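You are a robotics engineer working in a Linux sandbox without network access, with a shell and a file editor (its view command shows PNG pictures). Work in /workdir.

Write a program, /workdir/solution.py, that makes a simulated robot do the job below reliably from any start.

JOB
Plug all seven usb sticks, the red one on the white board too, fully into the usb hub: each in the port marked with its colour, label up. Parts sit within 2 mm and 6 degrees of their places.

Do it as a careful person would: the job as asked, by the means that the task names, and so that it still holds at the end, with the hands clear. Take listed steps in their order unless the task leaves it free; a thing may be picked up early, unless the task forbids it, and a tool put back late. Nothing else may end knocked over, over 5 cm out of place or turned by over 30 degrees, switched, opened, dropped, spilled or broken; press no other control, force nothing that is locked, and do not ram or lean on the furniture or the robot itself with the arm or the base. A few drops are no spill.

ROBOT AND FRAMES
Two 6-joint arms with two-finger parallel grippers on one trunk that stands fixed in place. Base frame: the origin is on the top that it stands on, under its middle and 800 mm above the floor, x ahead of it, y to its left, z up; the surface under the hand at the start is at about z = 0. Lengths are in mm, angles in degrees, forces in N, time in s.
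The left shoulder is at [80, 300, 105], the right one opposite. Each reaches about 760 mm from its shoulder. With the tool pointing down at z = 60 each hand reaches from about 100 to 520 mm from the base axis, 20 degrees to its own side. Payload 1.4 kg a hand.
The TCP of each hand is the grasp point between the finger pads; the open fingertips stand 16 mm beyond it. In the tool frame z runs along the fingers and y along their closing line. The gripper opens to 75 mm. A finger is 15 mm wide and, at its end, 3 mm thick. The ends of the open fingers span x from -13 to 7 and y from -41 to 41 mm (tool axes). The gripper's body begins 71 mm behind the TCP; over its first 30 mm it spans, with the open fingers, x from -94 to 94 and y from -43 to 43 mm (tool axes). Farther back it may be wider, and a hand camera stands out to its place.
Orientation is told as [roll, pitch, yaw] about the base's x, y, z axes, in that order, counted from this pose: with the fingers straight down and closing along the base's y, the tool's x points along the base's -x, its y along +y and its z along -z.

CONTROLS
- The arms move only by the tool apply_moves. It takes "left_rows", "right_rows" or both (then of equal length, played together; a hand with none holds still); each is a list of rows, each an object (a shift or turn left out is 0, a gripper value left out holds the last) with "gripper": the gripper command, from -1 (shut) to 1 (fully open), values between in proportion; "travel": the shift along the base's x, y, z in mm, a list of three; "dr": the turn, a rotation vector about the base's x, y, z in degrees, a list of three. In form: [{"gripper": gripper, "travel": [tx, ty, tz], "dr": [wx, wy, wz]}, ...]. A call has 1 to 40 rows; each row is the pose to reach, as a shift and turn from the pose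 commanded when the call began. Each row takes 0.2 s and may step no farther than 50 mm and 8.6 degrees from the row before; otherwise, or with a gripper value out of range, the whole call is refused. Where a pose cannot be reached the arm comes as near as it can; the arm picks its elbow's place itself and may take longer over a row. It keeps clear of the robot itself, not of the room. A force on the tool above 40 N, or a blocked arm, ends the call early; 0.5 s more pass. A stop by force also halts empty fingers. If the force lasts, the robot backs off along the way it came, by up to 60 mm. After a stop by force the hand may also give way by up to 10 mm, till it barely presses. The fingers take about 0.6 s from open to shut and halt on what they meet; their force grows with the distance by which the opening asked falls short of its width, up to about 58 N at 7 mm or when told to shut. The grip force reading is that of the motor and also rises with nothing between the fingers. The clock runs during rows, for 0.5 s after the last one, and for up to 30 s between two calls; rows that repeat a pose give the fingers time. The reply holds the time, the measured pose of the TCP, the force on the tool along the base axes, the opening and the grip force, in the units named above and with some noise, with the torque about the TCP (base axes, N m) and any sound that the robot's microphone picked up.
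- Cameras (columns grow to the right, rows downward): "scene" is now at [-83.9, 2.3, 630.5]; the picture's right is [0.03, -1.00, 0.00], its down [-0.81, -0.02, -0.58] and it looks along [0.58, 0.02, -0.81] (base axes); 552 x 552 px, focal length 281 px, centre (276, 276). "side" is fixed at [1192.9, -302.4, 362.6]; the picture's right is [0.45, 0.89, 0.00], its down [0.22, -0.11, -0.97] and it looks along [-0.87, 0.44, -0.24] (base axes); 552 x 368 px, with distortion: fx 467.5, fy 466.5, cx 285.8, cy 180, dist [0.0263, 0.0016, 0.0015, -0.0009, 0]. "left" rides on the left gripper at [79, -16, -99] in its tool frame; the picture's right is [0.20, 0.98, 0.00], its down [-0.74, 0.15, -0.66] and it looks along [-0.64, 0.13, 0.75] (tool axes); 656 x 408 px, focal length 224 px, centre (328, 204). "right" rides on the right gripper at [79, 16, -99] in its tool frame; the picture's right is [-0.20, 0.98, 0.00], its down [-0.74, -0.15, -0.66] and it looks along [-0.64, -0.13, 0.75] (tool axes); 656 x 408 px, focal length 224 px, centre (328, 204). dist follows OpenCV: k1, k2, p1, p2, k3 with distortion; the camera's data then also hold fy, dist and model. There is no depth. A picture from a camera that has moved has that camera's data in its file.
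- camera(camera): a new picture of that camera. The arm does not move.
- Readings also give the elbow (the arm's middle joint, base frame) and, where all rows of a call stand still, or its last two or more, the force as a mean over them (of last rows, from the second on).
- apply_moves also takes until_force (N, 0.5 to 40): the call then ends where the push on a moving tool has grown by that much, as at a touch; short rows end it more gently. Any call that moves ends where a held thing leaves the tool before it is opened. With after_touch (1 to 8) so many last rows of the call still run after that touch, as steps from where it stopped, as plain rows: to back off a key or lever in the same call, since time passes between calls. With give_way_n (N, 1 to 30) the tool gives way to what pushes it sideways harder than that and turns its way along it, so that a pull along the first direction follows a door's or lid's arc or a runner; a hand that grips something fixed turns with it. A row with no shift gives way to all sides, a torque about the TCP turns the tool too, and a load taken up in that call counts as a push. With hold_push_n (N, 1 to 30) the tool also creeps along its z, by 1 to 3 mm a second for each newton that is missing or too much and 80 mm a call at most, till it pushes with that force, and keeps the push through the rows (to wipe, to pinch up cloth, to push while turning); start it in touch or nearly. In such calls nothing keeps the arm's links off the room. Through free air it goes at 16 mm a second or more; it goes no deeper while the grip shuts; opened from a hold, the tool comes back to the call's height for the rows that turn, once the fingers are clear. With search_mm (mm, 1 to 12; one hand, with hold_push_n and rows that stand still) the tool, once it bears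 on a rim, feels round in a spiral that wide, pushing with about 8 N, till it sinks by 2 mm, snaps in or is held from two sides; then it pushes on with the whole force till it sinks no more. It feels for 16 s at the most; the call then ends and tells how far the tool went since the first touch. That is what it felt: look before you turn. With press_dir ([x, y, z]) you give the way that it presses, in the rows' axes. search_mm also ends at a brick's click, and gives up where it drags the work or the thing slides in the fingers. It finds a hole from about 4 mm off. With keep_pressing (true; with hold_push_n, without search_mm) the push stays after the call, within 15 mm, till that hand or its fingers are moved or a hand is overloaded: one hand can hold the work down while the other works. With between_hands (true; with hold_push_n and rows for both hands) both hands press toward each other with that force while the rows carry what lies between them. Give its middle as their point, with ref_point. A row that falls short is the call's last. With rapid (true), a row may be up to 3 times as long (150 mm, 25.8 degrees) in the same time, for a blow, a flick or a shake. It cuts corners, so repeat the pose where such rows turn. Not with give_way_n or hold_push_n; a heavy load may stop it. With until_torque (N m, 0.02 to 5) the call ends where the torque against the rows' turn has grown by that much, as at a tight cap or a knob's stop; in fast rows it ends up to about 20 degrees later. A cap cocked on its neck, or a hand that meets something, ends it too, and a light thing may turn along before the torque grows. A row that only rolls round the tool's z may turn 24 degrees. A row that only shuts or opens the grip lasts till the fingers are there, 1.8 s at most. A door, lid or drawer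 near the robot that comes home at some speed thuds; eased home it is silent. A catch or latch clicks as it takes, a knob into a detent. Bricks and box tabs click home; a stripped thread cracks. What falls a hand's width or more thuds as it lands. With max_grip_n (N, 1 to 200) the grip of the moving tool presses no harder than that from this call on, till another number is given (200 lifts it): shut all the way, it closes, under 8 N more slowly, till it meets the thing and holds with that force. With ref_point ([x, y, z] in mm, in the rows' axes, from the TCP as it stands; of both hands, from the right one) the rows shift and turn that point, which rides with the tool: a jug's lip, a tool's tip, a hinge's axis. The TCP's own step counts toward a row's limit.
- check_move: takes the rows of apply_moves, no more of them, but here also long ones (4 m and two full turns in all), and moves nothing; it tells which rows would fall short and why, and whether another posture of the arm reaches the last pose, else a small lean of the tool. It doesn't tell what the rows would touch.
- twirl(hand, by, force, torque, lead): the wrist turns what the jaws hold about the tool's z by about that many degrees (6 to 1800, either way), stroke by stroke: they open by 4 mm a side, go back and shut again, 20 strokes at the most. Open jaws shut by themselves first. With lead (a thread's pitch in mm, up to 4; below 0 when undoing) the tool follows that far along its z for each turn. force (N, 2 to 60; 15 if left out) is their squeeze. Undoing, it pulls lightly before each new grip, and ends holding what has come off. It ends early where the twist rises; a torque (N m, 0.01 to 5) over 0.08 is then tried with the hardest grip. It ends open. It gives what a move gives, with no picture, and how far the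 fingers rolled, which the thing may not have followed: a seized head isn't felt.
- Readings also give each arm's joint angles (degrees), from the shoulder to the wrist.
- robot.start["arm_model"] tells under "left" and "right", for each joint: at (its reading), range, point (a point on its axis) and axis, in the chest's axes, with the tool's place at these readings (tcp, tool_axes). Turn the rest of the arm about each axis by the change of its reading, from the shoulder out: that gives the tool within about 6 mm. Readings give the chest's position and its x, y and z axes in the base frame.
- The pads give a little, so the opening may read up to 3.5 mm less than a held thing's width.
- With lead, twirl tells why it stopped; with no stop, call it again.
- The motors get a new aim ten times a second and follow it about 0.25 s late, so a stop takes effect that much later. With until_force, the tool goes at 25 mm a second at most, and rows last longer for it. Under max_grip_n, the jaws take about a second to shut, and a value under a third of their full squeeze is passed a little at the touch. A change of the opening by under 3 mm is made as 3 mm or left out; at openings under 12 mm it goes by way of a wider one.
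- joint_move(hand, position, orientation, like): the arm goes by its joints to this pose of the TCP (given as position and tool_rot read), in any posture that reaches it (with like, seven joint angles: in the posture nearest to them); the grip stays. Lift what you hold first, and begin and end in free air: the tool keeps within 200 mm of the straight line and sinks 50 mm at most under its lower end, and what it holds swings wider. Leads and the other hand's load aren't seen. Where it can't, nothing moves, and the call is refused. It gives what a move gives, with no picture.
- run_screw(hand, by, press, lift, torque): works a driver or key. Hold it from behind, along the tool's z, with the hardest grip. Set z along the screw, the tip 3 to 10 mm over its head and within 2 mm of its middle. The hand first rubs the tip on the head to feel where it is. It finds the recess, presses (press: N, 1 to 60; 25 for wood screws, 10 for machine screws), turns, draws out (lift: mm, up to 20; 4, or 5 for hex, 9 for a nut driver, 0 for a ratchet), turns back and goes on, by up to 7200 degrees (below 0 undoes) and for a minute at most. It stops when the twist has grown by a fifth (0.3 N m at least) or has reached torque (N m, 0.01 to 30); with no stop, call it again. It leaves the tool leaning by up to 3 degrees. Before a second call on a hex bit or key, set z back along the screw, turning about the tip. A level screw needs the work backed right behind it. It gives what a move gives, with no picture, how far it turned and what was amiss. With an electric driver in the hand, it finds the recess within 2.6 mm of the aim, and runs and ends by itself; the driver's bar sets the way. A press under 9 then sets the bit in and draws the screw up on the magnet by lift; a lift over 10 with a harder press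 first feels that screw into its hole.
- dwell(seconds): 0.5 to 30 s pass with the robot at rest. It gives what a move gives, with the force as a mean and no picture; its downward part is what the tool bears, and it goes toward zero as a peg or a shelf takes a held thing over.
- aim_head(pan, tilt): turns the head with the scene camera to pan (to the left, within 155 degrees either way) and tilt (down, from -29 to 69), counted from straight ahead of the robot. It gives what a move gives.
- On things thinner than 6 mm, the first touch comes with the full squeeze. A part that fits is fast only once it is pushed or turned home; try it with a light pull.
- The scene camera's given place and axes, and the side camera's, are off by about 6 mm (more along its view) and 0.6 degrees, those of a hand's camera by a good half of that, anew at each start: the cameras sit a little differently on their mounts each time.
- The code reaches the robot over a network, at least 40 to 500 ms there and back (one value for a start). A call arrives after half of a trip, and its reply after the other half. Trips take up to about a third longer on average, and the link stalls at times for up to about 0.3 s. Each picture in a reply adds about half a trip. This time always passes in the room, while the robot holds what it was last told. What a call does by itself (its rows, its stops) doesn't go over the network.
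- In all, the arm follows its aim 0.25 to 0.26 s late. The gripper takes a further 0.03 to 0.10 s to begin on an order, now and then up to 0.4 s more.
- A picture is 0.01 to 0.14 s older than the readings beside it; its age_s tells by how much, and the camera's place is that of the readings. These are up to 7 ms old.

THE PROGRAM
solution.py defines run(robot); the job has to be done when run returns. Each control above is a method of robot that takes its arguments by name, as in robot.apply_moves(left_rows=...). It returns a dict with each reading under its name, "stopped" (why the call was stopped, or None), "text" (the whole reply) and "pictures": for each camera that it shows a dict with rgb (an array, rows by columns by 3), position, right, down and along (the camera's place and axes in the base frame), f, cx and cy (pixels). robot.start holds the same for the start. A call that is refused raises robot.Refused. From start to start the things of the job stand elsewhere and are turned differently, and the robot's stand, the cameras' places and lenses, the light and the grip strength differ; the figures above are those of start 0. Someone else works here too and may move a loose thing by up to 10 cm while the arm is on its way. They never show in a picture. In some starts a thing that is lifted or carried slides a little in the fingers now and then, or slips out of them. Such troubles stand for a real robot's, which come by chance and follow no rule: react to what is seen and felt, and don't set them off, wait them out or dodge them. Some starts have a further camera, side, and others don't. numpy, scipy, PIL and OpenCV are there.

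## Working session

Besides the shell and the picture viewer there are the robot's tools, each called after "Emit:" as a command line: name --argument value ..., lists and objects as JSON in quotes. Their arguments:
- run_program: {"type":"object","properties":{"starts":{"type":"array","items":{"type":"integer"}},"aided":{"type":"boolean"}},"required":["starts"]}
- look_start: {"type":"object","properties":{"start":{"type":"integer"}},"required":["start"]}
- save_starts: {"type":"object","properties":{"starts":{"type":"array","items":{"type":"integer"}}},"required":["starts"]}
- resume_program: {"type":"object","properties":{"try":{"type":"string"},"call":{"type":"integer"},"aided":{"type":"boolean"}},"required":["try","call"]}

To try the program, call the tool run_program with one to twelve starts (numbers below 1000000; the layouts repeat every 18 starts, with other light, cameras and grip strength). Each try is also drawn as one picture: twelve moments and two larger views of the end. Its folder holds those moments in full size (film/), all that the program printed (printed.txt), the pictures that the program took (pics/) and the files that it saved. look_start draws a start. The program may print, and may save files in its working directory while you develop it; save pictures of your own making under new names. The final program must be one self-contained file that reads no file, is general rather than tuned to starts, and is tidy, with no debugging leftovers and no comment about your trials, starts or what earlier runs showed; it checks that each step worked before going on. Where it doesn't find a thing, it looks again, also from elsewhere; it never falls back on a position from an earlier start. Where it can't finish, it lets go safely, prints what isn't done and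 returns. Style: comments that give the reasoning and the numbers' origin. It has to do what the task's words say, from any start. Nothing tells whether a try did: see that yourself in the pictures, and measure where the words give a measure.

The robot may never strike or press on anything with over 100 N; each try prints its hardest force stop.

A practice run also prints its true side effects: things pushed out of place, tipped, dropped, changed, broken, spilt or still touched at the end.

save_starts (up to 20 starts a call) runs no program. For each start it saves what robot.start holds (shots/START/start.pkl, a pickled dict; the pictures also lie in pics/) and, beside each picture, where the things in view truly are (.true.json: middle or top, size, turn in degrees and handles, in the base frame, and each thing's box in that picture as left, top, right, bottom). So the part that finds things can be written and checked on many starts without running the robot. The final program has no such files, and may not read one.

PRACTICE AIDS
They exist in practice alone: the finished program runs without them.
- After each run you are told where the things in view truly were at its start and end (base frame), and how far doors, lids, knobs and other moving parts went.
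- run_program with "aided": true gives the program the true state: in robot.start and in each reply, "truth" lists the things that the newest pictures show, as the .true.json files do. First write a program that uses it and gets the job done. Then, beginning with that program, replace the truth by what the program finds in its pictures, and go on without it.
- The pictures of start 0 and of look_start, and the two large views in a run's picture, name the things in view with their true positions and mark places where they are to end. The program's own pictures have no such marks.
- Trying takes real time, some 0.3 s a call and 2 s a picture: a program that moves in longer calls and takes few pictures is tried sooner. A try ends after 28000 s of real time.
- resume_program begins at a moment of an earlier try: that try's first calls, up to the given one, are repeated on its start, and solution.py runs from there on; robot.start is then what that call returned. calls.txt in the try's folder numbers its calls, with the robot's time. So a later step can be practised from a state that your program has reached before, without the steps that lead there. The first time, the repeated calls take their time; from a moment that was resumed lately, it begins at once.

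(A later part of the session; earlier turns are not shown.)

```bash
cd /workdir; cat dev/p6.py
```

```text
# ---------------------------------------------------------------------------- the job

# Where a hand looks out over its half of the table: bearing, radius and turn as in Hand.at_station.
LOOKOUTS = ((10, 400, 10), (0, 260, -100), (-20, 300, 10), (-40, 260, -90), (-60, 300, 10))
# A plug slides in freely for 5 mm and resists from there on. In a picture, one that is home shows
# 12.3 mm deep, give or take 0.4, and one that is 2 mm short shows 10.3.
SEATED = 11.2
UP = np.array([0.0, 0.0, 1.0])


class Lost(Trouble):
    """A stick is not where it was thought to be."""


class Moved(Trouble):
    """A stick was moved while the hand came down to it."""


def report(colour, trouble):
    print(f"The {colour} stick needs another go: {trouble}")


def lying(S):
    return stick_at(middle_of(S), heading(S))


def recognise(view, S, kind, turn, least):
    """The pose of a stick that lies at the height of S, within 13 pixels and turn degrees of it, or None."""
    guesses = [inv(view.pose) @ stick_at(middle_of(S), heading(S) + k * turn) for k in (-1, 0, 1)]
    score, T = max((match_stick(view, T, kind, 13, True) for T in guesses), key=lambda match: match[0])
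    fit = fit_stick(view, T, kind, at_known_distance(T, (5, 5, 5, 0.7, 0.7, 4))) if score > least else None
    keep("inspect", view, colour=kind, S=S, fit=fit)  # DEV
    note("  inspect", kind, round(score, 2), fit and (round(fit[2], 2), offset(inv(S) @ view.pose @ fit[0]).round(1)), quiet=True)  # DEV
    if fit is None:
        return None
    found = lying(view.pose @ fit[0])
    return along_sight(found, view.pose[:3, 3], UP, S[2, 3] - found[2, 3])


def overexposed(view, T):
    """Whether most of the top of the stick at T is as bright as the camera can tell."""
    top = [(x, y, BODY_HALF_HEIGHT) for x in range(-36, -3, 4) for y in (-6, 0, 6)]
    uv = view.project(T, top).astype(np.float32)
    return np.median(cv2.remap(view.rgb, uv[None], None, cv2.INTER_NEAREST).mean(-1)) > 249


def confirm(view, S, kind, score):
    """The exact pose of something that looks like a stick by the given score, or None if it is none."""
    fit = fit_stick(view, inv(view.pose) @ S, kind, within((8, 8, 1 if S[2, 3] > 35 else 4, 1, 1, 6)))
    note("  spot", kind, round(score, 2), middle_of(S).round(), round(heading(S)), fit and (round(fit[1], 2), round(fit[2], 2), colour_of(view, fit[0], kind), round(match_stick(view, fit[0], kind, 2, True)[0], 2)), quiet=True)  # DEV
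    if fit is None or colour_of(view, fit[0], kind) != kind:
        return None
    close = match_stick(view, fit[0], kind, 2, True)[0]
    if kind.startswith("white"):
        # Shadows and the hub's labels can look like this stick, but they lack its dark marks.
        sure = fit[1] > 0.35 and close > 0.5 and (kind == "white" or fit[1] < 1.5 and fit[2] < 0.6)
        if kind == "white" and overexposed(view, fit[0]):
            # Glare leaves as little as a tenth of the thin lettering, so the outline has to fit well instead.
            sure = sure or fit[1] > 0.08 and close > 0.3 and fit[2] < 0.55
    elif kind in COLOURS:
        sure = fit[2] < 0.65 and (score > 0.62 or close > 0.7)
    else:
        sure = fit[2] < 0.85 and max(score, close) > 0.62
    return lying(view.pose @ fit[0]) if sure else None


def tip_in(port, S):
    """Where the tip of the plug is in a port's frame."""
    return (inv(port) @ S @ PLUG_TIP)[:3, 3]


def pitched(S, x, pitch):
    """A stick's pose, pitched about the point x of its axis."""
    return S @ frame((x, 0, 0), pitch=pitch) @ frame((-x, 0, 0))


class Job:
    def __init__(self, robot):
        self.robot = robot
        self.hands = [Hand(robot, side) for side in ("left", "right")]
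        self.hands[0].partner, self.hands[1].partner = self.hands[::-1]
        # sticks holds the poses as far as known; depths holds those sticks that were let go in their ports.
        self.sticks, self.depths, self.leads, self.views = {}, {}, {}, []
        # Where a stick got lost from sight on the hub's top, that place counts as taken.
        self.strays = {}
        self.surveys, self.searches = 0, dict.fromkeys(COLOURS, 0)
        # What each stick may look like, the likeliest kind first, and where the label of one on its edge faces.
        self.kinds, self.label_sides = {colour: [colour] for colour in COLOURS}, {}

    def scene(self):
        picture = self.robot.camera(camera="scene")["pictures"]["scene"]
        return View(picture, camera_pose(picture))

    def others(self, colour):
        return [S for name, S in (*self.sticks.items(), *self.strays.items()) if name != colour]

    def doubt_side(self, colour):
        """After a fall or a push, a stick may lie any way up."""
        self.kinds[colour] = [colour + face + stand for stand in ("", ON_EDGE) for face in ("", UNDERSIDE)]
        self.label_sides[colour] = np.zeros(3)

    def goal(self, colour):
        kind = self.kinds[colour][0]
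        return "flat" if ON_EDGE in kind else "over" if UNDERSIDE in kind else colour

    def seated(self, colour):
        return self.depths.get(colour, 0) > SEATED

    def measure_hub(self):
        found = find_hub(self.scene())
        for pan, tilt in ((0, 55), (20, 50), (-20, 50), (0, 68)):
            if found is None:
                for hand in self.hands:
                    hand.park()
                self.robot.aim_head(pan=pan, tilt=tilt)
                found = find_hub(self.scene())
        if found is None:
            raise Trouble("the hub was not found")
        self.hub = HubSurvey(self.hands, *found)
        for hand in self.hands:
            if not (self.hub.calibrate(hand) or self.hub.calibrate(hand)):
                raise Trouble(f"the {hand.side} hand's camera does not make out the hub")
        self.planner = Planner(self.hub)

    # ------------------------------------------------------------------------ finding sticks

    def survey(self):
        """Pictures of the whole table, each time from somewhat different places."""
        shift = (0, 9, -9)[self.surveys % 3]
        self.surveys += 1
        for hand in self.hands:
            hand.park()
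        self.views, self.leads = [self.scene()], {}
        for hand in self.hands:
            for bearing, radius, turn in LOOKOUTS:
                with contextlib.suppress(Trouble):
                    # Nearly shut fingers hide least.
                    hand.travel(hand.at_station(bearing + shift, radius + shift, 135, -5, turn), 20)
                    self.views.append(hand.look())
            hand.park()
        for view in self.views: keep("survey", view)  # DEV

    def plugged_corners(self):
        return [carry(self.sticks[colour], stick_corners(1.5)) for colour in self.depths]

    def past_hub(self, view):
        """A view for things on the table, which the hub and the sticks in it may partly hide."""
        return view.without([self.hub.corners, *self.plugged_corners()], 1)

    def leads_for(self, colour):
        """The places where the survey shows something like this stick, likeliest first."""
        if colour not in self.leads:
            found = []
            for view, kind in itertools.product(self.views, self.kinds[colour]):
                camera, low, likes = view.pose[:3, 3], self.past_hub(view), []
                for x, y in (*itertools.product((130, 370, 610), (-330, -90, 150, 390)), (820, 350)):
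                    # The white board, 13 mm thick, lies far out on the left.
                    centre = np.array([x, y, 17 if x > 500 and y > 0 else 4])
                    # Beyond 5.5 mm a pixel a stick is only a speck.
                    if np.sum((camera - centre) ** 2) / (view.f * camera[2]) < 5.5:
                        likes += find_sticks(low, kind, centre, 125)
                # Later on a stick may also have fallen onto the hub.
                for y in (-85, 85) * (self.surveys > 1):
                    on_top = find_sticks(view, kind, carry(self.hub.pose, (25, y, ON_HUB)), 90)
                    likes += [(score, S) for score, S in on_top if score > 0.66 and self.hub.is_under(S)]
                # Without its label the white stick is like many a patch of light.
                found += [(score - 0.2 * kind.startswith("white "), S) for score, S in likes]
            groups = []
            for score, S in sorted(found, key=lambda entry: -entry[0]):
                group = next((g for g in groups if np.linalg.norm(middle_of(g[1]) - middle_of(S)) < 35), None)
                if group is None:
                    groups.append(group := [0.0, S])
                group[0] += max(0.0, score - 0.4) ** 2
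            groups.sort(key=lambda g: -g[0])
            self.leads[colour] = [S for weight, S in groups[:3] if weight > max(0.03, 0.25 * groups[0][0])]
            note("leads", colour, [(round(w, 2), *middle_of(S)[:2].round().tolist(), round(heading(S))) for w, S in groups[:3]], quiet=True)  # DEV
        return self.leads[colour]

    def search(self, colour):
        """Takes the next place to look for a stick, if there is any even after three more surveys."""
        while not self.leads_for(colour) and self.searches[colour] < 3:
            self.searches[colour] += 1
            if self.searches[colour] > 1:
                self.doubt_side(colour)
            self.survey()
        if self.leads[colour]:
            self.sticks[colour] = self.leads[colour].pop(0)
        return colour in self.sticks

    def spot(self, hand, colour):
        """Finds a stick from 70 mm above where it should be; it may have been moved by 100 mm."""
        view, middle = hand.look(), middle_of(self.sticks[colour])
        keep("spot", view, colour=self.kinds[colour][0], S=self.sticks[colour])  # DEV
        kinds = self.kinds[colour]
        if middle[2] > 35 and (kinds[0] == colour or len(kinds) == 1):
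            # Among the hub's labels only the pattern on a stick's own top is sure to stand out.
            found = recognise(view, self.sticks[colour], kinds[0], 8, 0.48)
            if found is not None:
                del kinds[1:]
                return found
        low = self.past_hub(view)
        likes = [(score, S, kind) for kind in kinds
                 for score, S in (*find_sticks(low, kind, (*middle[:2], middle[2] if middle[2] < 35 else 4), 125),
                                  *find_sticks(view, kind, (*middle[:2], ON_HUB), 125))
                 if score > 0.52 and (S[2, 3] < 35 or self.hub.is_under(S))]
        # The white stick's lettering is a surer sign than its outline. A stick on the table can be taken for
        # one on the hub, so the level counts too.
        likes.sort(key=lambda like: 0.15 * (abs(like[1][2, 3] - middle[2]) > 20) - like[0] - (like[2] == "white"))
        for score, S, kind in likes:
            found = confirm(low if S[2, 3] < 35 else view, S, kind, score)
            if found is not None:
                self.kinds[colour] = [kind] + [other for other in kinds if colour != kind != other]
                if ON_EDGE in kind:
                    # The farther to its side the camera is, the surer it tells the two faces apart.
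                    aside = carry(inv(found), view.pose[:3, 3])[1] * found[:3, 1]
                    self.label_sides[colour] += -aside if UNDERSIDE in kind else aside
                return found
        raise Lost("it is not where it seemed to be")

    def inspect(self, hand, colour):
        """The pose of the stick that lies just below the fingertips, and the camera's place."""
        view, S = hand.look(), self.sticks[colour]
        camera = view.pose[:3, 3]
        if S[2, 3] > 35:
            S = along_sight(S, camera, UP, ON_HUB - S[2, 3])
        else:
            view = self.past_hub(view)
        found = recognise(view, S, self.kinds[colour][0], 4, 0.38)
        if found is None:
            raise Moved("it is no longer under the hand")
        return found, camera

    def see_hub(self, view, S):
        """The hub's pose as it shows behind a stick at S. Between the two, the arm's errors cancel."""
        view = view.without([carry(S, stick_corners(1.5)), *self.plugged_corners()], 2)
        seen = fit_hub(view, inv(view.pose) @ self.hub.pose, self.hub.marks, 16)
        note("    hub", seen and (round(seen[2], 1), (carry(view.pose @ seen[0] @ inv(self.hub.pose), S[:3, 3]) - S[:3, 3]).round(1), turn_of(view.pose @ seen[0] @ inv(self.hub.pose)).round(1)), quiet=True)  # DEV
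        return self.hub.pose if seen is None else view.pose @ seen[0]

    def see_load(self, hand, colour, grip):
        """Checks that the stick is still held and measures how. Returns the view and the hub's pose."""
        # In a rolled grip the fingers come 0.1 mm closer for each degree that the stick rolls on.
        if not (hand.width - 0.65 if grip.roll else grip.widths[0]) < hand.opening < grip.widths[1]:
            raise Trouble("the stick has slipped")
        view, S, kind = hand.look(), hand.pose @ hand.held, self.kinds[colour][0]
        prior = inv(view.pose) @ S
        # The pads keep the stick from rolling, but in a rolled grip it tips by a few degrees as it is lifted.
        fit = fit_stick(view, prior, kind, at_known_distance(prior, (2, 1.5, 2, 0.1, 4 if grip.roll else 1, 1.5)))
        # A stick that slides in the fingers also turns between the pads. That is believed if it fits clearly better.
        guesses = [pitched(prior, grip.pose[0, 3], pitch) for pitch in (0, -12, 12)]
        score, T = max((match_stick(view, T, kind, 12, True) for T in guesses), key=lambda match: match[0])
        slid = None  # DEV
        if score > 0.45 and np.abs(gap(T, prior)).max() > 1.5:
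            slid = fit_stick(view, T, kind, at_known_distance(prior, (5, 2, 5, 0.1, 8, 2)), prior)
            if slid is not None and slid[2] < (0.75 if fit is None else fit[2] - 0.05):
                fit = slid
        keep("load", view, colour=kind, S=S, fit=fit, held=hand.held)  # DEV
        note("  load", colour, round(score, 2), slid and (round(slid[2], 2), fit is slid), fit and (round(fit[2], 2), offset(inv(prior) @ fit[0]).round(1)), quiet=fit is None or fit is not slid)  # DEV
        if fit is not None:
            hand.held = inv(hand.pose) @ view.pose @ fit[0]
        return view, self.see_hub(view, hand.pose @ hand.held)

    def see_depth(self, view, port, colour):
        """How deep a stick is in its port, or None if it is not there."""
        port = inv(view.pose) @ port
        # A plug that is only part way in may hang.
        guesses = [pitched(on_axis(port, depth), PLUG_LENGTH - depth, pitch) for depth in (4, 7, 10, 13)
                   for pitch in ((0,) if depth > 10 else (0, -8, -16))]
        matches = [match_stick(view, T, colour, 2, True) for T in guesses]
        best = int(np.argmax([score for score, _ in matches]))
        fit = fit_stick(view, matches[best][1], colour, within((3, 0.4, 0.3, 1, 1.5, 1)), guesses[best])
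        keep("depth", view, colour=colour, S=view.pose @ guesses[best], fit=fit)  # DEV
< truncated lines 275-334 >
...nd.opening, hand.force, quiet=True)  # DEV
        if not grip.widths[0] < hand.opening < grip.widths[1]:
            raise Trouble(f"the fingers shut to {hand.opening} mm")
        hand.held, hand.width = inv(grip.pose @ nudge(error * (1, 0, 1, 0, 1, 0))), hand.opening

    def pick_up(self, hand, colour, grip):
        for _ in range(3):
            guess = self.sticks[colour]
            hand.settle(back(guess @ grip.pose, 24))
            S, camera = self.inspect(hand, colour)
            self.sticks[colour] = S
            if np.abs(gap(S, guess)).max() < 5:
                break
        if S[2, 3] < 35:
            S = self.sticks[colour] = along_sight(S, camera, UP, self.feel_ground(hand, grip, S))
        self.grasp(hand, grip, S, 0 if grip.roll else 1)
        del self.kinds[colour][1:]
        self.leads[colour] = []
        self.strays.pop(colour, None)
        hand.follow(hand.line(raised(hand.pose, 15), 6))

    def put_down(self, hand, colour, grip, place):
        hand.travel(raised(place @ inv(hand.held), 20))
        hand.settle(raised(place @ inv(hand.held), 12))
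        hub = self.see_load(hand, colour, grip)[1]
        self.set_down(hand, grip, hub @ inv(self.hub.pose) @ place)
        self.sticks[colour] = place

    def turn_over(self, hand, colour, grip):
        """Rolls a stick that is held by its ends onto its long side, and with a second stroke onto its back."""
        S = self.sticks[colour]
        self.doubt_side(colour)
        for stroke in range(2):
            if stroke:
                hand.travel(back(S @ grip.pose, 24), grip.opening)
                hand.settle(back(S @ grip.pose, 12))
                self.grasp(hand, grip, S, 0)
            end = S @ grip.stroke
            hand.travel(raised(end @ inv(hand.held), 20))
            hand.settle(raised(end @ inv(hand.held), 10))
            self.set_down(hand, grip, raised(end, -1.5))
            keep("turn", hand.look(), colour=colour, S=S)  # DEV

    def drag(self, hand, colour, poke, shift):
        """Pulls a stick along or over, under shut fingertips that press on its top with some 4 N."""
        S = raised(self.sticks[colour], EDGE_RISE * (self.goal(colour) == "flat"))
        hand.settle(raised(S @ poke.pose, 14))
        top = raised(S @ poke.pose, self.feel_ground(hand, poke, S) - 4)
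        hand.glide(top, 6)
        self.sticks[colour] = frame(shift) @ self.sticks[colour]
        self.doubt_side(colour)
        hand.creep(hand.line(frame(shift) @ top, 4))
        self.let_go(hand, poke)

    def set_down(self, hand, grip, S):
        hand.glide(raised(S @ inv(hand.held), -1.5), 5)
        note("  set", gap(S @ inv(hand.held), hand.pose).round(1), hand.force, quiet=True)  # DEV
        self.let_go(hand, grip)

    def let_go(self, hand, grip):
        hand.open(grip.release)
        hand.creep(hand.line(back(hand.true_pose(hand.aim), 24), 6))

    def press(self, hand, grip, port, steps):
        """Leads the held plug's tip through steps of (depth, y, z, push in N, shake) at a port."""
        steps = np.array(steps, float)
        sticks = np.array([grip.at_port(port, *step[:3]) for step in steps])
        q = hand.joints_for(sticks @ inv(hand.held), hand.q)[0]
        hand.creep(q + hand.lead(q, port[:3, 3], steps[:, 3:4] * port[:3, 0]) + steps[:, 4:] * SHAKE)

    def touch_face(self, hand, colour, grip, port, beside):
        """Rests the plug's tip on the hub, half beside the mouth. Returns the port's pose.

        The touch tells the stick's distance from the camera, which the picture alone does not.
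        """
        self.press(hand, grip, port, [(depth, beside, 0, push, (-1) ** k) for k, (depth, push) in enumerate(
            ((-4, 0), (-2, 0), (0, 0), (1, 0), (2, 0.5), (2, 1), (2, 1.5), (2, 2), (2, 2)))] + [(2, beside, 0, 2, 0)])
        view, hub = self.see_load(hand, colour, grip)
        port, S = hub @ self.hub.port(colour), hand.pose @ hand.held
        T = inv(view.pose) @ along_sight(S, view.pose[:3, 3], port[:3, 0], -tip_in(port, S)[0])
        fit = fit_stick(view, T, colour, within((0.15, 1, 2, 0.1, 2 if grip.roll else 1, 1)))
        hand.held = inv(hand.pose) @ view.pose @ (T if fit is None else fit[0])
        note("  touch", colour, tip_in(port, S).round(1), offset(inv(port) @ hand.pose @ hand.held @ PLUG_TIP).round(1), "grip", offset(grip.pose @ hand.held).round(1), hand.force, quiet=True)  # DEV
        return port

    def enter(self, hand, colour, grip):
        """Works the plug into the mouth of its port, and returns the port's pose.

        The mouth takes the plug from about 1 mm off, and friction keeps the arm from being so
        exact. So the tip is rubbed to and fro over the mouth under a push of 2 N.
        """
        port = self.hub.pose @ self.hub.port(colour)
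        # The arm has more room on the side away from its foot.
        side = np.sign(port[1, 3] - hand.chain.foot[1])
        hand.travel(raised(grip.at_port(port, -7), 40) @ inv(hand.held))
        port = self.see_load(hand, colour, grip)[1] @ self.hub.port(colour)
        hand.creep(hand.line(grip.at_port(port, -8, 3 * side) @ inv(hand.held), 10))
        for attempt in range(4):
            hand.settle(grip.at_port(port, -5, 5 * side) @ inv(hand.held), tolerance=1.5)
            port = self.touch_face(hand, colour, grip, port, 5 * side)
            k = np.arange(31 + 15 * attempt)
            across = side * (5 + attempt / 2) * np.cos(k * np.pi / 3)
            upward = (3.5 + attempt / 2) * np.sin(2 * np.pi * k / k[-1])
            rub = [(2, y, z, 1.3 + attempt / 3, 0.7 * (-1) ** i) for i, (y, z) in enumerate(zip(across, upward))]
            self.press(hand, grip, port, rub + [(3, 0, 0, 3, shake) for shake in (1, -1, 1, -1, 0)])
            held, felt = hand.held, tip_in(port, hand.pose @ hand.held)
            seen = tip_in(self.see_load(hand, colour, grip)[1] @ self.hub.port(colour), hand.pose @ hand.held)
            hand.held = held
            note("  swept", colour, felt.round(1), seen.round(1), hand.force, quiet=attempt < 2)  # DEV
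            if felt[0] + seen[0] < 2 * 2.3 or np.abs(seen[1:]).max() > 4.5:
                self.press(hand, grip, port, [(depth, 0, 0, 0, (-1) ** depth) for depth in range(1, -7, -1)])
                # A plug that does not come away from the hub is in the mouth after all.
                note("  drawn back", tip_in(port, hand.pose @ held).round(1), quiet=True)  # DEV
                if felt[0] < 1.5 or tip_in(port, hand.pose @ held)[0] < -2.5:
                    continue
            # Plug and port are now in line, so the plug's place is the best measure of the port's.
            return port @ frame(felt * (0, 1, 1))
        raise Trouble("the plug does not find the port")

    def push_home(self, hand, colour, grip, port, pushes):
        """Pushes the plug in, with one force after the other till it feels home, and lets go."""
        depth = 8 if grip.part_way else PLUG_LENGTH
        for push in pushes:
            # Push and release share a call: an arm that ends a call far behind its aim counts as blocked.
            forces = np.r_[np.linspace(2, push, 10), [push] * 5, np.linspace(push, 0, 12)]
            first = max(5, tip_in(port, hand.pose @ hand.held)[0]) + 2
            try:
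                self.press(hand, grip, port, [(min(first + 2 * k, depth), 0, 0, force, (-1) ** k * (force > 0))
                                              for k, force in enumerate(forces)])
            except Trouble as trouble:  # DEV: except Trouble:
                note("   !! push", trouble)  # DEV
                stop = tip_in(port, hand.pose @ hand.held)[0]
                self.press(hand, grip, port, [(stop, 0, 0, 0, shake) for shake in (1, -1, 0)])
            felt = tip_in(port, hand.pose @ hand.held)[0]
            note("  pushed", colour, push, tip_in(port, hand.pose @ hand.held).round(1), hand.force, quiet=True)  # DEV
            # Once the push is off, the motors tell 10 to 12 mm for a plug that is home.
            if felt > 9.7:
                break
        if felt < 5:
            raise Trouble("the plug does not go in far enough to stay")
        self.depths[colour], self.sticks[colour] = 5, self.hub.pose @ self.hub.port(colour)
        self.let_go(hand, grip)

    def check_port(self, hand, colour):
        """Looks how deep a stick that was let go sits in its port. Returns the port's pose as seen."""
        view = hand.look()
        port = self.see_hub(view, self.sticks[colour]) @ self.hub.port(colour)
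        depth = self.see_depth(view, port, colour)
        note(colour, "in", depth and round(depth, 1), hand.side, quiet=(depth or 0) > SEATED)  # DEV
        if depth is None:
            del self.depths[colour]
            self.doubt_side(colour)
            self.sticks[colour] = raised(on_axis(self.sticks[colour], -15), 4 - PORT_Z)
        else:
            self.depths[colour] = depth
        return port

    def push_again(self, colour):
        """Takes hold of a stick that is only part way in its port, and pushes it home."""
        port = self.hub.pose @ self.hub.port(colour)
        hand, grip = self.planner.way_to_port(colour, self.others(colour), self.depths[colour])
        hand.partner.park()
        hand.travel(back(on_axis(port, self.depths[colour]) @ grip.pose, 45), grip.release)
        hand.settle(back(on_axis(port, self.depths[colour]) @ grip.pose, 24))
        port = self.check_port(hand, colour)
        if colour in self.depths and not self.seated(colour):
            try:
                self.grasp(hand, grip, on_axis(port, self.depths[colour]), 1)
                self.push_home(hand, colour, grip, port, (PUSH + 2,))
            except Trouble:
                self.let_go(hand, grip)
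            self.planner.doubt((colour, "again"), hand, grip, 0.3)
            self.check_port(hand, colour)

    def recover(self, hand, colour, grip):
        """After trouble: a stick that is still held goes back where it was taken from."""
        if colour in self.depths or hand.held is None:
            self.let_go(hand, grip)
            return
        if hand.opening < 5:
            # It fell out on the way, so most likely it lies below the hand.
            self.sticks[colour] = stick_at((*hand.pose[:2, 3], 4), heading(hand.pose @ hand.held))
            self.doubt_side(colour)
            self.let_go(hand, grip)
            with contextlib.suppress(Lost):
                self.sticks[colour] = self.spot(hand, colour)
            return
        port, place = self.hub.pose @ self.hub.port(colour), self.sticks[colour]
        if np.linalg.norm(tip_in(port, hand.pose @ hand.held)) < 15:
            self.press(hand, grip, port, [(-8, 0, 0, force, 0) for force in (0, -1.5, -3, -1.5, 0)])
        hand.travel(raised(place @ inv(hand.held), 15))
        # The trouble may have shifted it in the fingers.
        with contextlib.suppress(Trouble):
            self.see_load(hand, colour, grip)
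        self.doubt_side(colour)
        self.set_down(hand, grip, place)

    def empty_hands(self):
        """A stick that can be brought nowhere is lowered till it touches something, and let go."""
        for hand in self.hands:
            if hand.held is not None:
                with contextlib.suppress(Trouble):
                    hand.follow(hand.line(raised(hand.pose, 12 - hand.pose[2, 3]), 10), until_force=8)
                hand.open(40)

    def carry_on(self, colour):
        """One carry of a stick toward its port."""
        hand, grip, start, place, pose = self.approach(colour)
        note(colour, hand.side, grip.name, "to", place, quiet=True)  # DEV
        try:
            if place == "aside":
                self.drag(hand, colour, grip, pose)
                return
            self.pick_up(hand, colour, grip)
            if place == colour:
                port = self.enter(hand, colour, grip)
                self.push_home(hand, colour, grip, port, (PUSH / 2,) if grip.part_way else (PUSH, PUSH + 2))
                self.check_port(hand, colour)
            elif place == "over":
                self.turn_over(hand, colour, grip)
            else:
                self.put_down(hand, colour, grip, pose)
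        except Trouble as trouble:
            note("!!", colour, hand.side, grip.name, place, str(trouble)[:110])  # DEV
            report(colour, trouble)
            if not isinstance(trouble, Moved):
                self.planner.doubt(start if hand.held is None else place, hand, grip, 0.6)
            self.recover(hand, colour, grip)

    def plug(self, colour):
        """Takes one step after the other till the stick is seen to be home. Without trouble, three are enough."""
        for _ in range(12):
            if self.seated(colour):
                return
            try:
                if colour in self.depths:
                    self.push_again(colour)
                elif colour in self.sticks or self.search(colour):
                    self.carry_on(colour)
                else:
                    return
            except Lost as trouble:
                note("!! lost", colour, trouble)  # DEV
                report(colour, trouble)
                S = self.sticks.pop(colour, frame())
                if S[2, 3] > 35 and colour not in self.strays:
                    self.strays[colour] = self.sticks[colour] = S
                    self.doubt_side(colour)
            except Trouble as trouble:
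                note("!! trouble", colour, str(trouble)[:110])  # DEV
                report(colour, trouble)
                self.empty_hands()

    def run(self):
        self.measure_hub()
        self.survey()
        for colour in COLOURS:
            if self.leads_for(colour):
                self.sticks[colour] = self.leads[colour].pop(0)

        def under_ports(colour):
            x, y, _ = carry(inv(self.hub.pose), middle_of(self.sticks.get(colour, frame((1000, 0, 0)))))
            return -120 < x < 0 and abs(y) < HUB_SIZE[1] / 2 + 40

        # Sticks that lie in front of the hub go first, before plugged ones stand out over them.
        for colour in sorted(self.hub.order, key=under_ports, reverse=True):
            self.plug(colour)
        # What is left gets a second turn, now that the others are out of its way.
        self.planner.doubts.clear()
        for colour in self.hub.order:
            self.plug(colour)


def run(robot):
    robot = Recorder(robot)  # DEV
    job = Job(robot)
    try:
        job.run()
    except Trouble as trouble:
        print("Stopped:", trouble)
    except BaseException:  # DEV
        robot.save(); raise  # DEV
    job.empty_hands()
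    for hand in job.hands:
        with contextlib.suppress(Trouble):
            hand.park()
    missing = [colour for colour in COLOURS if not job.seated(colour)]
    print("Not plugged in: " + ", ".join(missing) if missing else "All seven sticks are plugged in.")
    print({c[:2]: round(float(d), 1) for c, d in job.depths.items()})  # DEV
    robot.save()  # DEV
```

```bash
cd /workdir; sed -n 270,340p dev/p6.py; cp dev/final_c.py solution.py; cat dev/final.py dev/mk.sh dev/ed.py
```

```text
                   for pitch in ((0,) if depth > 10 else (0, -8, -16))]
        matches = [match_stick(view, T, colour, 2, True) for T in guesses]
        best = int(np.argmax([score for score, _ in matches]))
        fit = fit_stick(view, matches[best][1], colour, within((3, 0.4, 0.3, 1, 1.5, 1)), guesses[best])
        keep("depth", view, colour=colour, S=view.pose @ guesses[best], fit=fit)  # DEV
        note("  depth", colour, round(matches[best][0], 2), best, fit and (round(fit[2], 2), offset(inv(port) @ fit[0] @ PLUG_TIP).round(1)), quiet=True)  # DEV
        return tip_in(port, fit[0])[0] if fit is not None and matches[best][0] > 0.3 else None

    # ------------------------------------------------------------------------ handling sticks

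    def approach(self, colour):
        """Brings a hand over a stick, set for its next carry, and returns that carry."""
        ready = None
        for attempt in range(5):
            guess, goal, others = self.sticks[colour], self.goal(colour), self.others(colour)
            if goal == "flat":
                step = self.planner.plan_drag(guess, others, ready, self.label_sides[colour])
            else:
                step = self.planner.plan(guess, goal, others, ready) or self.planner.plan_drag(guess, others, ready)
            if step is None:
                raise Lost("there is no way to take it to its port")
            hand, grip = step[:2]
            over = back(guess @ grip.pose, 70)
            if (hand, grip) == ready and np.abs(gap(over, hand.pose)).max() < 20:
                return step
            hand.partner.park()
            try:
                hand.travel(over, grip.opening)
            except Trouble as trouble:  # DEV: except Trouble:
                note("!! approach", colour, hand.side, grip.name, str(trouble)[:80])  # DEV
                self.planner.doubt(step[2], hand, grip)
                continue
            try:
                self.sticks[colour], ready = self.spot(hand, colour), (hand, grip)
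            except Lost:
                # A second look at this place will then be taken from another side.
                self.planner.doubt(step[2], hand, grip)
                raise
            # Views from two postures disagree by a few mm, which must not change the plan to and fro.
            if np.abs(gap(self.sticks[colour], guess)).max() < 6 + 3 * attempt and goal == self.goal(colour) != "flat":
                return step
        raise Trouble("it does not stay in one place")

    def feel_ground(self, hand, grip, S):
        """How much higher than thought a stick lies, from touching the ground beside it with some 4 N."""
        for press in (5, 11, 17):
            hand.glide(raised(S @ grip.pose, -press), 6)
            rise = (carry(hand.pose, TIP) - carry(S @ grip.pose, TIP))[2]
            note("  ground", press, round(rise, 1), "z", round(S[2, 3] + rise, 1), hand.force, quiet=True)  # DEV
            # An arm's heights are 10 mm off at most, so beyond that it has not come down.
            if rise > 15:
                break
            if rise > 2.5 - press:
                hand.follow(hand.line(raised(S @ grip.pose, rise + 3)))
                return rise
        raise Trouble("the fingers find no ground")

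    def grasp(self, hand, grip, S, press):
        """Goes down to a stick, press mm beyond touching what it lies on, and shuts gently on it."""
        hand.glide(raised(S @ grip.pose, -press), 8)
        # The fingers centre and straighten the stick; the other errors of the hold remain.
        error = offset(inv(S @ grip.pose) @ hand.pose)
        # A sudden squeeze would twist the stick out of a steeply rolled grip.
        hand.close((5, 13, 20, 27, 36) if abs(grip.roll) > 32 else (5, 15, 200))
        note("  grasp", error.round(1), hand.opening, hand.force, quiet=True)  # DEV
        if not grip.widths[0] < hand.opening < grip.widths[1]:
            raise Trouble(f"the fingers shut to {hand.opening} mm")
        hand.held, hand.width = inv(grip.pose @ nudge(error * (1, 0, 1, 0, 1, 0))), hand.opening

    def pick_up(self, hand, colour, grip):
        for _ in range(3):
# builds the tidy solution: python3 dev/final.py [target]
import glob,re,sys
out=[]
for p in sorted(glob.glob('/workdir/dev/p[0-9].py')):
    for l in open(p).read().split('\n')[:-1]:
        m=re.match(r'(\s*).*# DEV: (.*)',l)
        if m: out.append(m[1]+m[2])
        elif '# DEV' not in l: out.append(l)
s=re.sub(r'\n+(# -{20,} )',r'\n\n\n\1','\n'.join(out)+'\n')
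assert not re.search(r'\b(note|keep|show|rpy)\(|REC|truth',s)
compile(s,'s','exec');open(sys.argv[1] if len(sys.argv)>1 else '/workdir/solution.py','w').write(s)
print(len(out),'lines; longest',max(map(len,out)))
#!/bin/sh
# dev build: mk.sh [extra.py]
cd /workdir; cat dev/p[0-9].py dev/rec.py $1 > solution.py; python3 -c "import solution"
import re
def sub(path, old, new, count=1):
    path=path if '/' in path else f'/workdir/dev/{path}.py'
    s=open(path).read()
    assert s.count(old)>=1, (path, old[:60])
    assert count!=1 or s.count(old)==1, ('many', path, old[:60])
    open(path,'w').write(s.replace(old,new))
def between(path, first, last, new):
    path=path if '/' in path else f'/workdir/dev/{path}.py'
    s=open(path).read()
    assert s.count(first)==1,(path,first,s.count(first))
    a=s.index(first); b=s.index(last,a) if last else len(s)
    open(path,'w').write(s[:a]+new+s[b:])
```

```bash
cd /workdir; cat dev/p4.py
```

```text
# ---------------------------------------------------------------------------- the arms

# What is unknown about an arm, as mean and spread: six joint offsets (degrees), the camera's
# shift (mm) and turn on its mount, and how far shoulder, elbow and wrist bend (degrees per N m).
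ERROR_MEAN = np.r_[np.zeros(12), 0.05, 0.4, 1.2]
ERROR_SPREAD = np.r_[np.full(6, 2.5), 3.5, 3.5, 7.0, np.full(3, 0.35), 0.1, 0.2, 0.4]
# Friction leaves each joint about this many degrees short of its aim. Shaking the aims by as
# much frees the joints; with these signs their effects at the fingertips nearly cancel.
SHAKE = np.array([0.17, 0.3, -0.3, 0.4, 0.2, 0.2])
WIGGLE = np.outer((3, -2.2, 1.6, -1.1, 0.6, 0), SHAKE)
# Degrees by which each joint yields to a N m, in its servo and its gears together.
YIELD = np.array([0.8, 0.8, 0.8, 5.9, 5.9, 5.9])
# At this height of the TCP, fingers and stick pass 20 mm over the pins that stand behind the hub.
CARRY_HEIGHT = 92.0
# The left tool's poses (x, y, z, roll, pitch, yaw) for measuring the hub; the right one's mirror them.
HUB_VIEWS = ((-20, 0, 115, 0, -10, 0), (-20, 0, 95, 0, -25, -35), (-10, -20, 90, 0, -20, 30), (-10, 0, 95, -20, -5, 0),
             (-10, 0, 95, 20, -5, -10), (-25, 60, 85, 0, -20, 0), (-25, -60, 85, 0, -25, -20))


class Trouble(Exception):
    """A step did not work."""


def thinned(path, count):
    return path[np.linspace(0, len(path) - 1, min(len(path), count)).astype(int)]


class Hand:
    """One arm. All poses are true ones: readings are corrected by the arm's error model.

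    A path is an array of joint readings to aim at, one after the other. The robot is commanded
    to each aim plus a small trim that makes up for the sag at the present place.
    """

    def __init__(self, robot, side):
        self.robot, self.side = robot, side
        self.outward = 1 if side == "left" else -1
        self.chain = Chain(robot.start["arm_model"][side], np.array(robot.start["chest position"]))
        self.errors = ERROR_MEAN.copy()
        self.read(robot.start)
        self.start_afresh()
        self.mount = inv(self.chain.forward(self.q)[0]) @ camera_pose(robot.start["pictures"][side])
        self.held = self.width = self.partner = self.known_way = None

    def read(self, reply):
        # The pose reading is steadier than the joints' own.
        reading = tool_frame(reply[self.side + "_position"], *reply[self.side + "_tool_rot"])
        joints = np.array(reply[self.side + "_joint angles"])[self.chain.used]
        self.q = self.chain.solve(reading, joints, margin=-15)[0]
        self.opening = reply[self.side + "_grip_width"]
        self.force = np.array(reply[self.side + "_force"])  # DEV

    def start_afresh(self):
        """Counts on from where the arm is, as the robot does after a stop."""
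        self.aim = self.command = self.q
        self.trim = np.zeros(6)

    def bend(self, q, errors=None):
        errors = self.errors if errors is None else errors
        return errors[:6] + self.chain.weight_torques(q) * np.r_[0, errors[12:15], errors[14], 0]

    def true_pose(self, q, errors=None):
        return self.chain.forward(q + self.bend(q, errors))[0]

    @property
    def pose(self):
        return self.true_pose(self.q)

    def distance_to(self, q):
        """The largest shift (mm) or turn (degrees) between the tool and its pose at the readings q."""
        return np.abs(gap(self.true_pose(q), self.pose)).max()

    def camera_in_tool(self, errors=None):
        return self.mount @ nudge((self.errors if errors is None else errors)[6:12])

    def joints_for(self, T, near=None):
        """The joint readings that bring the tool nearest to T, and the miss."""
        return self.chain.solve(T, self.chain.first_guess(T) if near is None else near, self.bend, margin=2.0)

    def at_station(self, bearing, radius, height, pitch=-5.0, turn=0.0):
        """A tool pose told from the arm's foot; bearing and turn count outward."""
        return (frame((*self.chain.foot, 0), yaw=self.outward * bearing)
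                @ tool_frame((radius, 0, height), 0, pitch, self.outward * turn))

    def look(self):
        view = View(self.robot.camera(camera=self.side)["pictures"][self.side], self.pose @ self.camera_in_tool())
        tool = inv(self.camera_in_tool())
        for part in (*fingers(BLADE, self.opening), *fingers(SHANK, self.opening)):
            view.hide(tool, part, 2)
        # The gripper's body fills the picture behind the fingers' roots.
        view.hide(tool, [(x, y, -62) for x in (10, -94) for y in (-50, 50)], 3)
        return view

    def line(self, T, step=30.0, start=None):
        """The path along a straight line to T, in steps of at most step mm."""
        start = self.aim if start is None else start
        first = self.true_pose(start)
        way = gap(T, first)
        count = int(max(np.linalg.norm(way[:3]) / step, np.linalg.norm(way[3:]) / 7)) + 1
        return self.joints_for(np.array([moved(first, way * k / count) for k in range(1, count + 1)]), start)[0]

    def swing(self, start, end):
        """The path by the joints between two postures, lifted where it would dip."""
        share = np.linspace(0, 1, int(np.abs(end - start).max() / 6) + 2)[1:, None]
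        path = start + share * (end - start)
        poses = self.true_pose(path)
        heights = self.true_pose(np.array([start, end]))[:, 2, 3]
        poses[:, 2, 3] = np.maximum(poses[:, 2, 3], min(heights.max(), CARRY_HEIGHT) * 4 * (share * (1 - share))[:, 0]
                                    + heights.min() * (1 - 2 * share[:, 0]) ** 2)
        return self.joints_for(poses, path)[0]

    def ways_up(self, q):
        """Pairs of paths, up from the posture q and on to where the arm can swing round freely."""
        T = self.true_pose(q)
        # That is at middle reach and well away from the trunk, which stands 100 degrees inward.
        bearing = self.outward * self.chain.axes[0, 2] * q[0]
        is_free = bearing > -46 and 200 < np.linalg.norm(T[:2, 3] - self.chain.foot) < 440
        free = np.r_[self.joints_for(self.at_station(max(bearing, -45), 330, CARRY_HEIGHT + 15))[0][:5], q[5]]
        # Close to its own foot the arm cannot rise so high; there it is enough to clear the hub.
        for rise in sorted({max(0.0, height - T[2, 3]) for height in (CARRY_HEIGHT, HUB_SIZE[2] + 24)}, reverse=True):
            for top in (raised(T, rise), back(T, rise / max(0.7, -T[2, 2])))[:1 + (rise > 5)]:
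                up = np.vstack([q, self.line(top, start=q)])
                yield up, up[-1:] if is_free else np.vstack([up[-1], self.swing(up[-1], free)])

    def way_out(self):
        """The first of the ways up that the robot can follow from here, or else what it can of the last."""
        if self.known_way is None or self.known_way[0] is not self.aim:
            for path in map(np.vstack, self.ways_up(self.aim)):
                reached = self.reaches(path)
                if reached[1:].all():
                    break
            if not reached[1:].all(): note("   ?? no clean way out", self.side, reached * 1)  # DEV
            reached[-1] = True
            self.known_way = self.aim, path[reached]
        return self.known_way[1]

    def route(self, T, then=()):
        """Paths over everything on the table and down to T, or None if the robot cannot follow any.

        The path then must also be in reach from there.
        """
        goal, miss = self.joints_for(T)
        if miss > 15:
            return None
        out = self.way_out()
        for up, aside in self.ways_up(goal):
            across = self.swing(out[-1], aside[-1])
            # The robot checks 40 rows at a time, so the parts in the air are thinned.
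            ending = np.vstack([thinned(aside[::-1], 14), up[::-1], *then])
            lead_in = thinned(np.vstack([out, across]), 38 - len(ending))
            reached = self.reaches(np.vstack([lead_in, ending]))[-len(ending):]
            if reached.all():
                return np.vstack([out, across, aside[::-1]]), up[::-1]
            if not reached[-1 - len(then):].all():
                break
        return None

    def rows(self, path):
        start, poses = self.chain.forward(self.command)[0], self.chain.forward(path)[0]
        steps = [gap(T, start) for T in poses]
        # A turn past 180 degrees must be told as such, not as a smaller one the other way round.
        for last, step in zip(steps, steps[1:]):
            if np.linalg.norm(step[3:] - last[3:]) > 180:
                step[3:] *= 1 - 360 / np.linalg.norm(step[3:])
        return [{"travel": step[:3].tolist(), "dr": step[3:].tolist()} for step in steps]

    def reaches(self, path):
        """Asks the robot which rows of a path it reaches without meeting itself."""
        try:
            text = self.robot.check_move(**{self.side + "_rows": self.rows(path)})["text"]
        except self.robot.Refused:
            return np.zeros(len(path), bool)
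        short = re.search(r"fall short: row ([\d, ]+)", text)
        return ~np.isin(np.arange(len(path)) + 1, [int(k) for k in short[1].split(",")] if short else [])

    def follow(self, path, opening=None, **options):
        """Plays a path, in rows that keep well within the robot's 50 mm and 8.6 degrees."""
        path, commands = np.atleast_2d(path), [self.command]
        for q in path + self.trim:
            poses = self.chain.forward(np.linspace(commands[-1], q, 5))[0]
            steps = np.array([gap(b, a) for a, b in zip(poses, poses[1:])])
            effort = (np.linalg.norm(steps.reshape(4, 2, 3), axis=2) / (45, 7.5)).max()
            commands += list(np.linspace(commands[-1], q, int(4 * effort) + 2)[1:])
        commands = np.array(commands[1:])
        while len(commands):
            rows = self.rows(commands[:40])
            # Rotation vectors are ambiguous near half a turn, so a call ends well before that.
            count = next((k for k, row in enumerate(rows) if np.linalg.norm(row["dr"]) > 110), len(rows))
            if opening is not None:
                rows[0]["gripper"] = float(np.clip(opening / 37.5 - 1, -1, 1))
            try:
                reply = self.robot.apply_moves(**{self.side + "_rows": rows[:count]}, **options)
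            except self.robot.Refused as refusal:
                raise Trouble(str(refusal)) from refusal
            self.read(reply)
            if "out of reach" in reply["text"] or "leant" in reply["text"]: note("   ??", self.side, [l[:130] for l in reply["text"].split("\n") if "out of reach" in l or "leant" in l], quiet="leant" not in reply["text"])  # DEV
            if reply["stopped"]:
                self.start_afresh()
                raise Trouble(reply["stopped"])
            short = re.search(r"out of reach.*?row (\d+).*?short by ([\d.]+) mm", reply["text"])
            if short and float(short[2]) <= 6:
                # The call ends at that row, and the robot counts on from as far as it got on the way there.
                ends = np.vstack([self.command, commands])[int(short[1]) - 1:][:2]
                length = np.linalg.norm(np.diff(self.chain.forward(ends)[0][:, :3, 3], axis=0))
                self.command = ends[1] + (ends[0] - ends[1]) * float(short[2]) / max(length, float(short[2]), 0.1)
                self.aim = self.command - self.trim
                return
            if "out of reach" in reply["text"]:
                self.start_afresh()
                return
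            self.command, commands = commands[count - 1], commands[count:]
        self.aim = path[-1]

    def creep(self, path):
        """Plays a path nearby without the rows that are out of reach, as such a row would end it."""
        reached = np.concatenate([self.reaches(part + self.trim) for part in np.array_split(path, len(path) // 40 + 1)])
        if not reached.all(): note("   dropped rows", np.nonzero(~reached)[0], "of", len(path), quiet=True)  # DEV
        if reached.any():
            self.follow(path[reached])

    def travel(self, T, opening=None):
        paths = self.route(T)
        if paths is None:
            raise Trouble("there is no way for the arm")
        over, down = paths
        self.trim = np.zeros(6)
        self.follow(np.vstack([over, over[-1] + WIGGLE]), opening)
        if self.distance_to(over[-1]) > 4:
            note("   ?? off", self.side, gap(self.true_pose(over[-1]), self.pose).round(1), quiet=True)  # DEV
            # It may still be swinging.
            self.follow(np.vstack([[over[-1]] * 4, over[-1] + WIGGLE]))
            if self.distance_to(over[-1]) > 4: note("   ?? still off", self.side, gap(self.true_pose(over[-1]), self.pose).round(1), quiet=self.distance_to(over[-1]) < 12)  # DEV
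        # Up here the arm is free, so it stands where it is commanded.
        self.start_afresh()
        if self.distance_to(over[-1]) > 25:
            raise Trouble("the arm was held up on its way")
        if np.abs(down - self.q).max() > 1.5:
            self.follow(down)

    def glide(self, T, step):
        """Goes straight to T and works the joints through their friction there."""
        path = self.line(T, step)
        self.creep(np.vstack([path[:-1], path[-1] + WIGGLE]))

    def settle(self, T, step=15.0, tolerance=1.2):
        """Goes to T through free air and trims what is left, up to the width of the joints' friction."""
        for _ in range(3):
            self.glide(T, step)
            self.trim = np.clip(self.trim + 0.7 * (self.aim - self.q), -0.6, 0.6)
            miss = np.linalg.norm(gap(T, self.pose)[:3])
            if miss < tolerance:
                return
        # At full stretch, friction alone can leave the hand 6 mm off.
        if miss > 9:
            raise Trouble("the hand does not get to its place")

    def lead(self, q, point, force):
        """How far the aims must lead the joints q to exert a force on a point, the tool staying as it is."""
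        _, points, axes = self.chain.forward(q + self.bend(q))
        return YIELD * (axes * np.cross(point - points, force[..., None, :])).sum(-1) / 1000

    def close(self, limits):
        for limit in limits:
            self.follow(self.aim, 0, max_grip_n=limit)

    def open(self, opening):
        self.held = None
        for _ in range(3):
            # The call may be stopped as the stick leaves the fingers.
            with contextlib.suppress(Trouble):
                self.follow(self.aim, opening)
            if self.opening > opening - 5:
                return

    def park(self):
        """Goes out to the arm's own side, clear of the other arm; tells whether it had to move."""
        T = self.at_station(20, 330, 130)
        away = np.linalg.norm(gap(T, self.pose)[:3]) > 30
        if away:
            try:
                self.travel(T)
            except Trouble:
                # From where it was stopped, the way is planned anew.
                self.travel(T)
        return away


def fit_fingers(view, T, opening):
    """The tool's pose in the camera's frame, from the fingertips' outlines; T is good to 6 mm."""
    prior = T
    for blur in (5.0, 2.5, 1.2, 0.8):
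        image = cv2.GaussianBlur(view.rgb, (0, 0), np.sqrt(blur ** 2 - BLUR ** 2))
        patches = []
        for blade in fingers(BLADE, opening):
            tip = view.project(T, blade[:4]).mean(0)
            uv = np.round(tip).astype(int) + np.mgrid[-22:23, -22:15].reshape(2, -1).T

            def inside(P, uv=uv, blade=blade):
                corners = view.project(P, blade)
                corners = corners[cv2.convexHull(corners.astype(np.float32), returnPoints=False)[:, 0]]
                normals = (np.roll(corners, -1, 0) - corners)[:, ::-1] * (-1, 1)
                normals /= np.linalg.norm(normals, axis=1, keepdims=True)
                return (uv @ normals.T - (corners * normals).sum(1)).min(1)

            near = np.abs(inside(T)) < 3 + 2.5 * blur
            a, b = ((uv - tip) / 20).T

            def draw(P, near=near, a=a, b=b, inside=inside):
                free = ndtr(-inside(P) / blur)
                return np.stack([np.ones(len(a)), free, free * a, free * b, free * a * a, free * b * b], -1)[near]

            patches.append((image[uv[near, 1], uv[near, 0]], draw))
        T = match_layers(patches, T, within((6, 6, 6, 0.01, 0.01, 0.01)), prior, 5)[0]
    return T


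class HubSurvey:
    """The hub's pose and both arms' errors, fitted together to what the hand cameras see."""

    def __init__(self, hands, pose, order):
        self.hands, self.order, self.marks = hands, order, hub_marks(order)
        self.place = np.r_[pose[:2, 3], heading(pose)]
        # The scene camera's own error is about 10 mm and a degree on the table.
        self.mean = np.r_[ERROR_MEAN, ERROR_MEAN, self.place]
        self.spread = np.r_[ERROR_SPREAD, ERROR_SPREAD, 10, 10, 1.0]
        self.sightings = {hand: [] for hand in hands}
        self.fingertips = {}

    @property
    def pose(self):
        return frame((*self.place[:2], 0), yaw=self.place[2])

    @property
    def corners(self):
        return carry(self.pose, [(x, y * HUB_SIZE[1], z) for x in (0, HUB_SIZE[0]) for y in (-0.5, 0.5)
                                 for z in (0, HUB_SIZE[2])])

    def is_under(self, S):
        x, y, _ = carry(inv(self.pose), middle_of(S))
        return -5 < x < HUB_SIZE[0] + 5 and abs(y) < HUB_SIZE[1] / 2 + 5

    def port(self, colour):
        return frame((0, port_y(colour, self.order), PORT_Z))

    def sight(self, hand, view):
        """Fits the hub in a hand's picture and learns from it."""
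        guess, known = inv(view.pose) @ self.pose, len(self.sightings[hand])
        # An arm's first guess can be more than a port off, so the neighbouring places compete.
        shifts = [0] if known else np.arange(-3, 4) * 0.7 * PORT_PITCH
        fits = [fit_hub(view, guess @ frame((0, y, 0)), self.marks, 50 if known < 2 else 25) for y in shifts]
        fits = [fit_hub(view, fit[0], self.marks, 8) for fit in sorted(filter(None, fits), key=lambda f: -f[2])[:2]]
        fit = max(filter(None, fits), key=lambda f: f[2], default=None)
        note("   hub", hand.side, [f and round(f[2], 2) for f in fits], quiet=True)  # DEV
        if fit is None or fit[2] < (0.8 if known else 1.6):
            return
        # The error model itself is good to about 0.5 mm and 0.1 degrees.
        scatter = np.linalg.inv(fit[1] + 1e-3 * np.eye(6)) + np.diag(np.repeat((0.5, 0.1), 3) ** 2)
        self.sightings[hand].append((hand.q, fit[0], np.linalg.cholesky(np.linalg.inv(scatter)).T))
        self.adjust()

    def learn_fingers(self, hand, views):
        """The fingers stay put in the pictures, so in the mean of them all they stand out alone."""
        mean = copy.copy(views[0])
        mean.rgb = np.mean([view.rgb for view in views], 0)
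        self.fingertips[hand] = carry(fit_fingers(mean, inv(hand.camera_in_tool()), hand.opening), TIP)
        self.adjust()

    def adjust(self):
        def misses(x):
            hub, out = frame((*x[-3:-1], 0), yaw=x[-1]), [(x - self.mean) / self.spread]
            for hand, errors in zip(self.hands, np.split(x[:-3], 2)):
                camera = hand.camera_in_tool(errors)
                if hand in self.fingertips:
                    out.append((carry(camera, self.fingertips[hand]) - TIP) / 0.4)
                tools = hand.true_pose(np.reshape([q for q, _, _ in self.sightings[hand]], (-1, 6)), errors)
                out += [weight @ offset(inv(tool @ camera @ T) @ hub)
                        for tool, (_, T, weight) in zip(tools, self.sightings[hand])]
            return np.concatenate(out)

        x = np.r_[self.hands[0].errors, self.hands[1].errors, self.place]
        fit = least_squares(misses, x, x_scale=self.spread, loss="soft_l1", f_scale=4, max_nfev=12, ftol=1e-3)
        (self.hands[0].errors, self.hands[1].errors), self.place = np.split(fit.x[:-3], 2), fit.x[-3:]
        self.cost = fit.cost  # DEV

    def calibrate(self, hand):
        """Looks at the hub with the wrist turned every way, which tells the joints' errors apart."""
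        side, views = hand.outward, []
        for x, y, z, roll, pitch, yaw in HUB_VIEWS:
            # The middle of the views is 210 mm inward of the arm's foot, or at the hub's end.
            y = np.clip(hand.chain.foot[1] - side * 210 - self.place[1], -130, 130) + side * y
            try:
                hand.travel(self.pose @ tool_frame((x, y, z), side * roll, pitch, side * yaw))
            except Trouble as e:  # DEV: except Trouble:
                note("   cal skipped", hand.side, y, e)  # DEV
                continue
            views.append(hand.look())
            self.sight(hand, views[-1])
        if len(self.sightings[hand]) >= 3:
            self.learn_fingers(hand, views)
        note("cal", hand.side, len(self.sightings[hand]), hand.errors.round(1), self.place.round(1), round(self.cost), quiet=True)  # DEV
        hand.park()
        return hand in self.fingertips
```

```bash
cd /workdir; ls runs | tail -5; ls runs/038*; cat dev/e41.py; for d in runs/038*/*524* ; do echo $d; ls $d; done
```

```text
038_start536
038_start538
038_start539
038_start541
038_start559
runs/038_start523:
calls.txt
film
film.png
kept.pkl
log.pkl
notes.txt
pics
printed.txt
solution.py

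runs/038_start524:
calls.txt
film
film.png
kept.pkl
log.pkl
notes.txt
pics
printed.txt
solution.py

runs/038_start535:
calls.txt
film
film.png
kept.pkl
log.pkl
notes.txt
pics
printed.txt
solution.py

runs/038_start536:
calls.txt
film
film.png
kept.pkl
log.pkl
notes.txt
pics
printed.txt
solution.py

runs/038_start538:
calls.txt
film
film.png
kept.pkl
log.pkl
notes.txt
pics
printed.txt
solution.py

runs/038_start539:
calls.txt
film
film.png
kept.pkl
log.pkl
notes.txt
pics
printed.txt
solution.py

runs/038_start541:
calls.txt
film
film.png
kept.pkl
log.pkl
notes.txt
pics
printed.txt
solution.py

runs/038_start559:
calls.txt
film
film.png
kept.pkl
log.pkl
notes.txt
pics
printed.txt
solution.py
# dev: only the red stick; also lists from which depth on the steep grips are clear, by readings and truly
def _run(self):
    self.measure_hub(); self.survey()
    for colour in COLOURS:
        if self.leads_for(colour): self.sticks[colour] = self.leads[colour].pop(0)
    hand = self.hands[0]; port = self.hub.pose @ self.hub.port('red')
    if port[1, 3] > 300 and port[0, 3] > 190:
        for grip in GRIPS:
            if -39 < grip.roll < -30 and grip.use == 'carry':
                ds = np.arange(26, 5, -1.0)
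                q = hand.joints_for(np.array([on_axis(port, d) @ grip.pose for d in ds]))[0]
                r = hand.route(on_axis(port, 26) @ grip.pose)
                if r is None: note('map', grip.name, 'no route', quiet=True); continue
                lead = thinned(np.vstack(r), 16); out = []
                for p in (q, q + hand.bend(q)):
                    ok = hand.reaches(np.vstack([lead, p]))[len(lead):]
                    out.append(float(ds[ok].min()) if ok.any() else None)
                note('map', grip.name, out, quiet=True)
    self.plug('red')
    for c in ('white', 'green'):
        self.planner.plan(self.sticks[c], c, self.others(c))
Job.run = _run
runs/038*/*524*ls: cannot access 'runs/038*/*524*': No such file or directory
```

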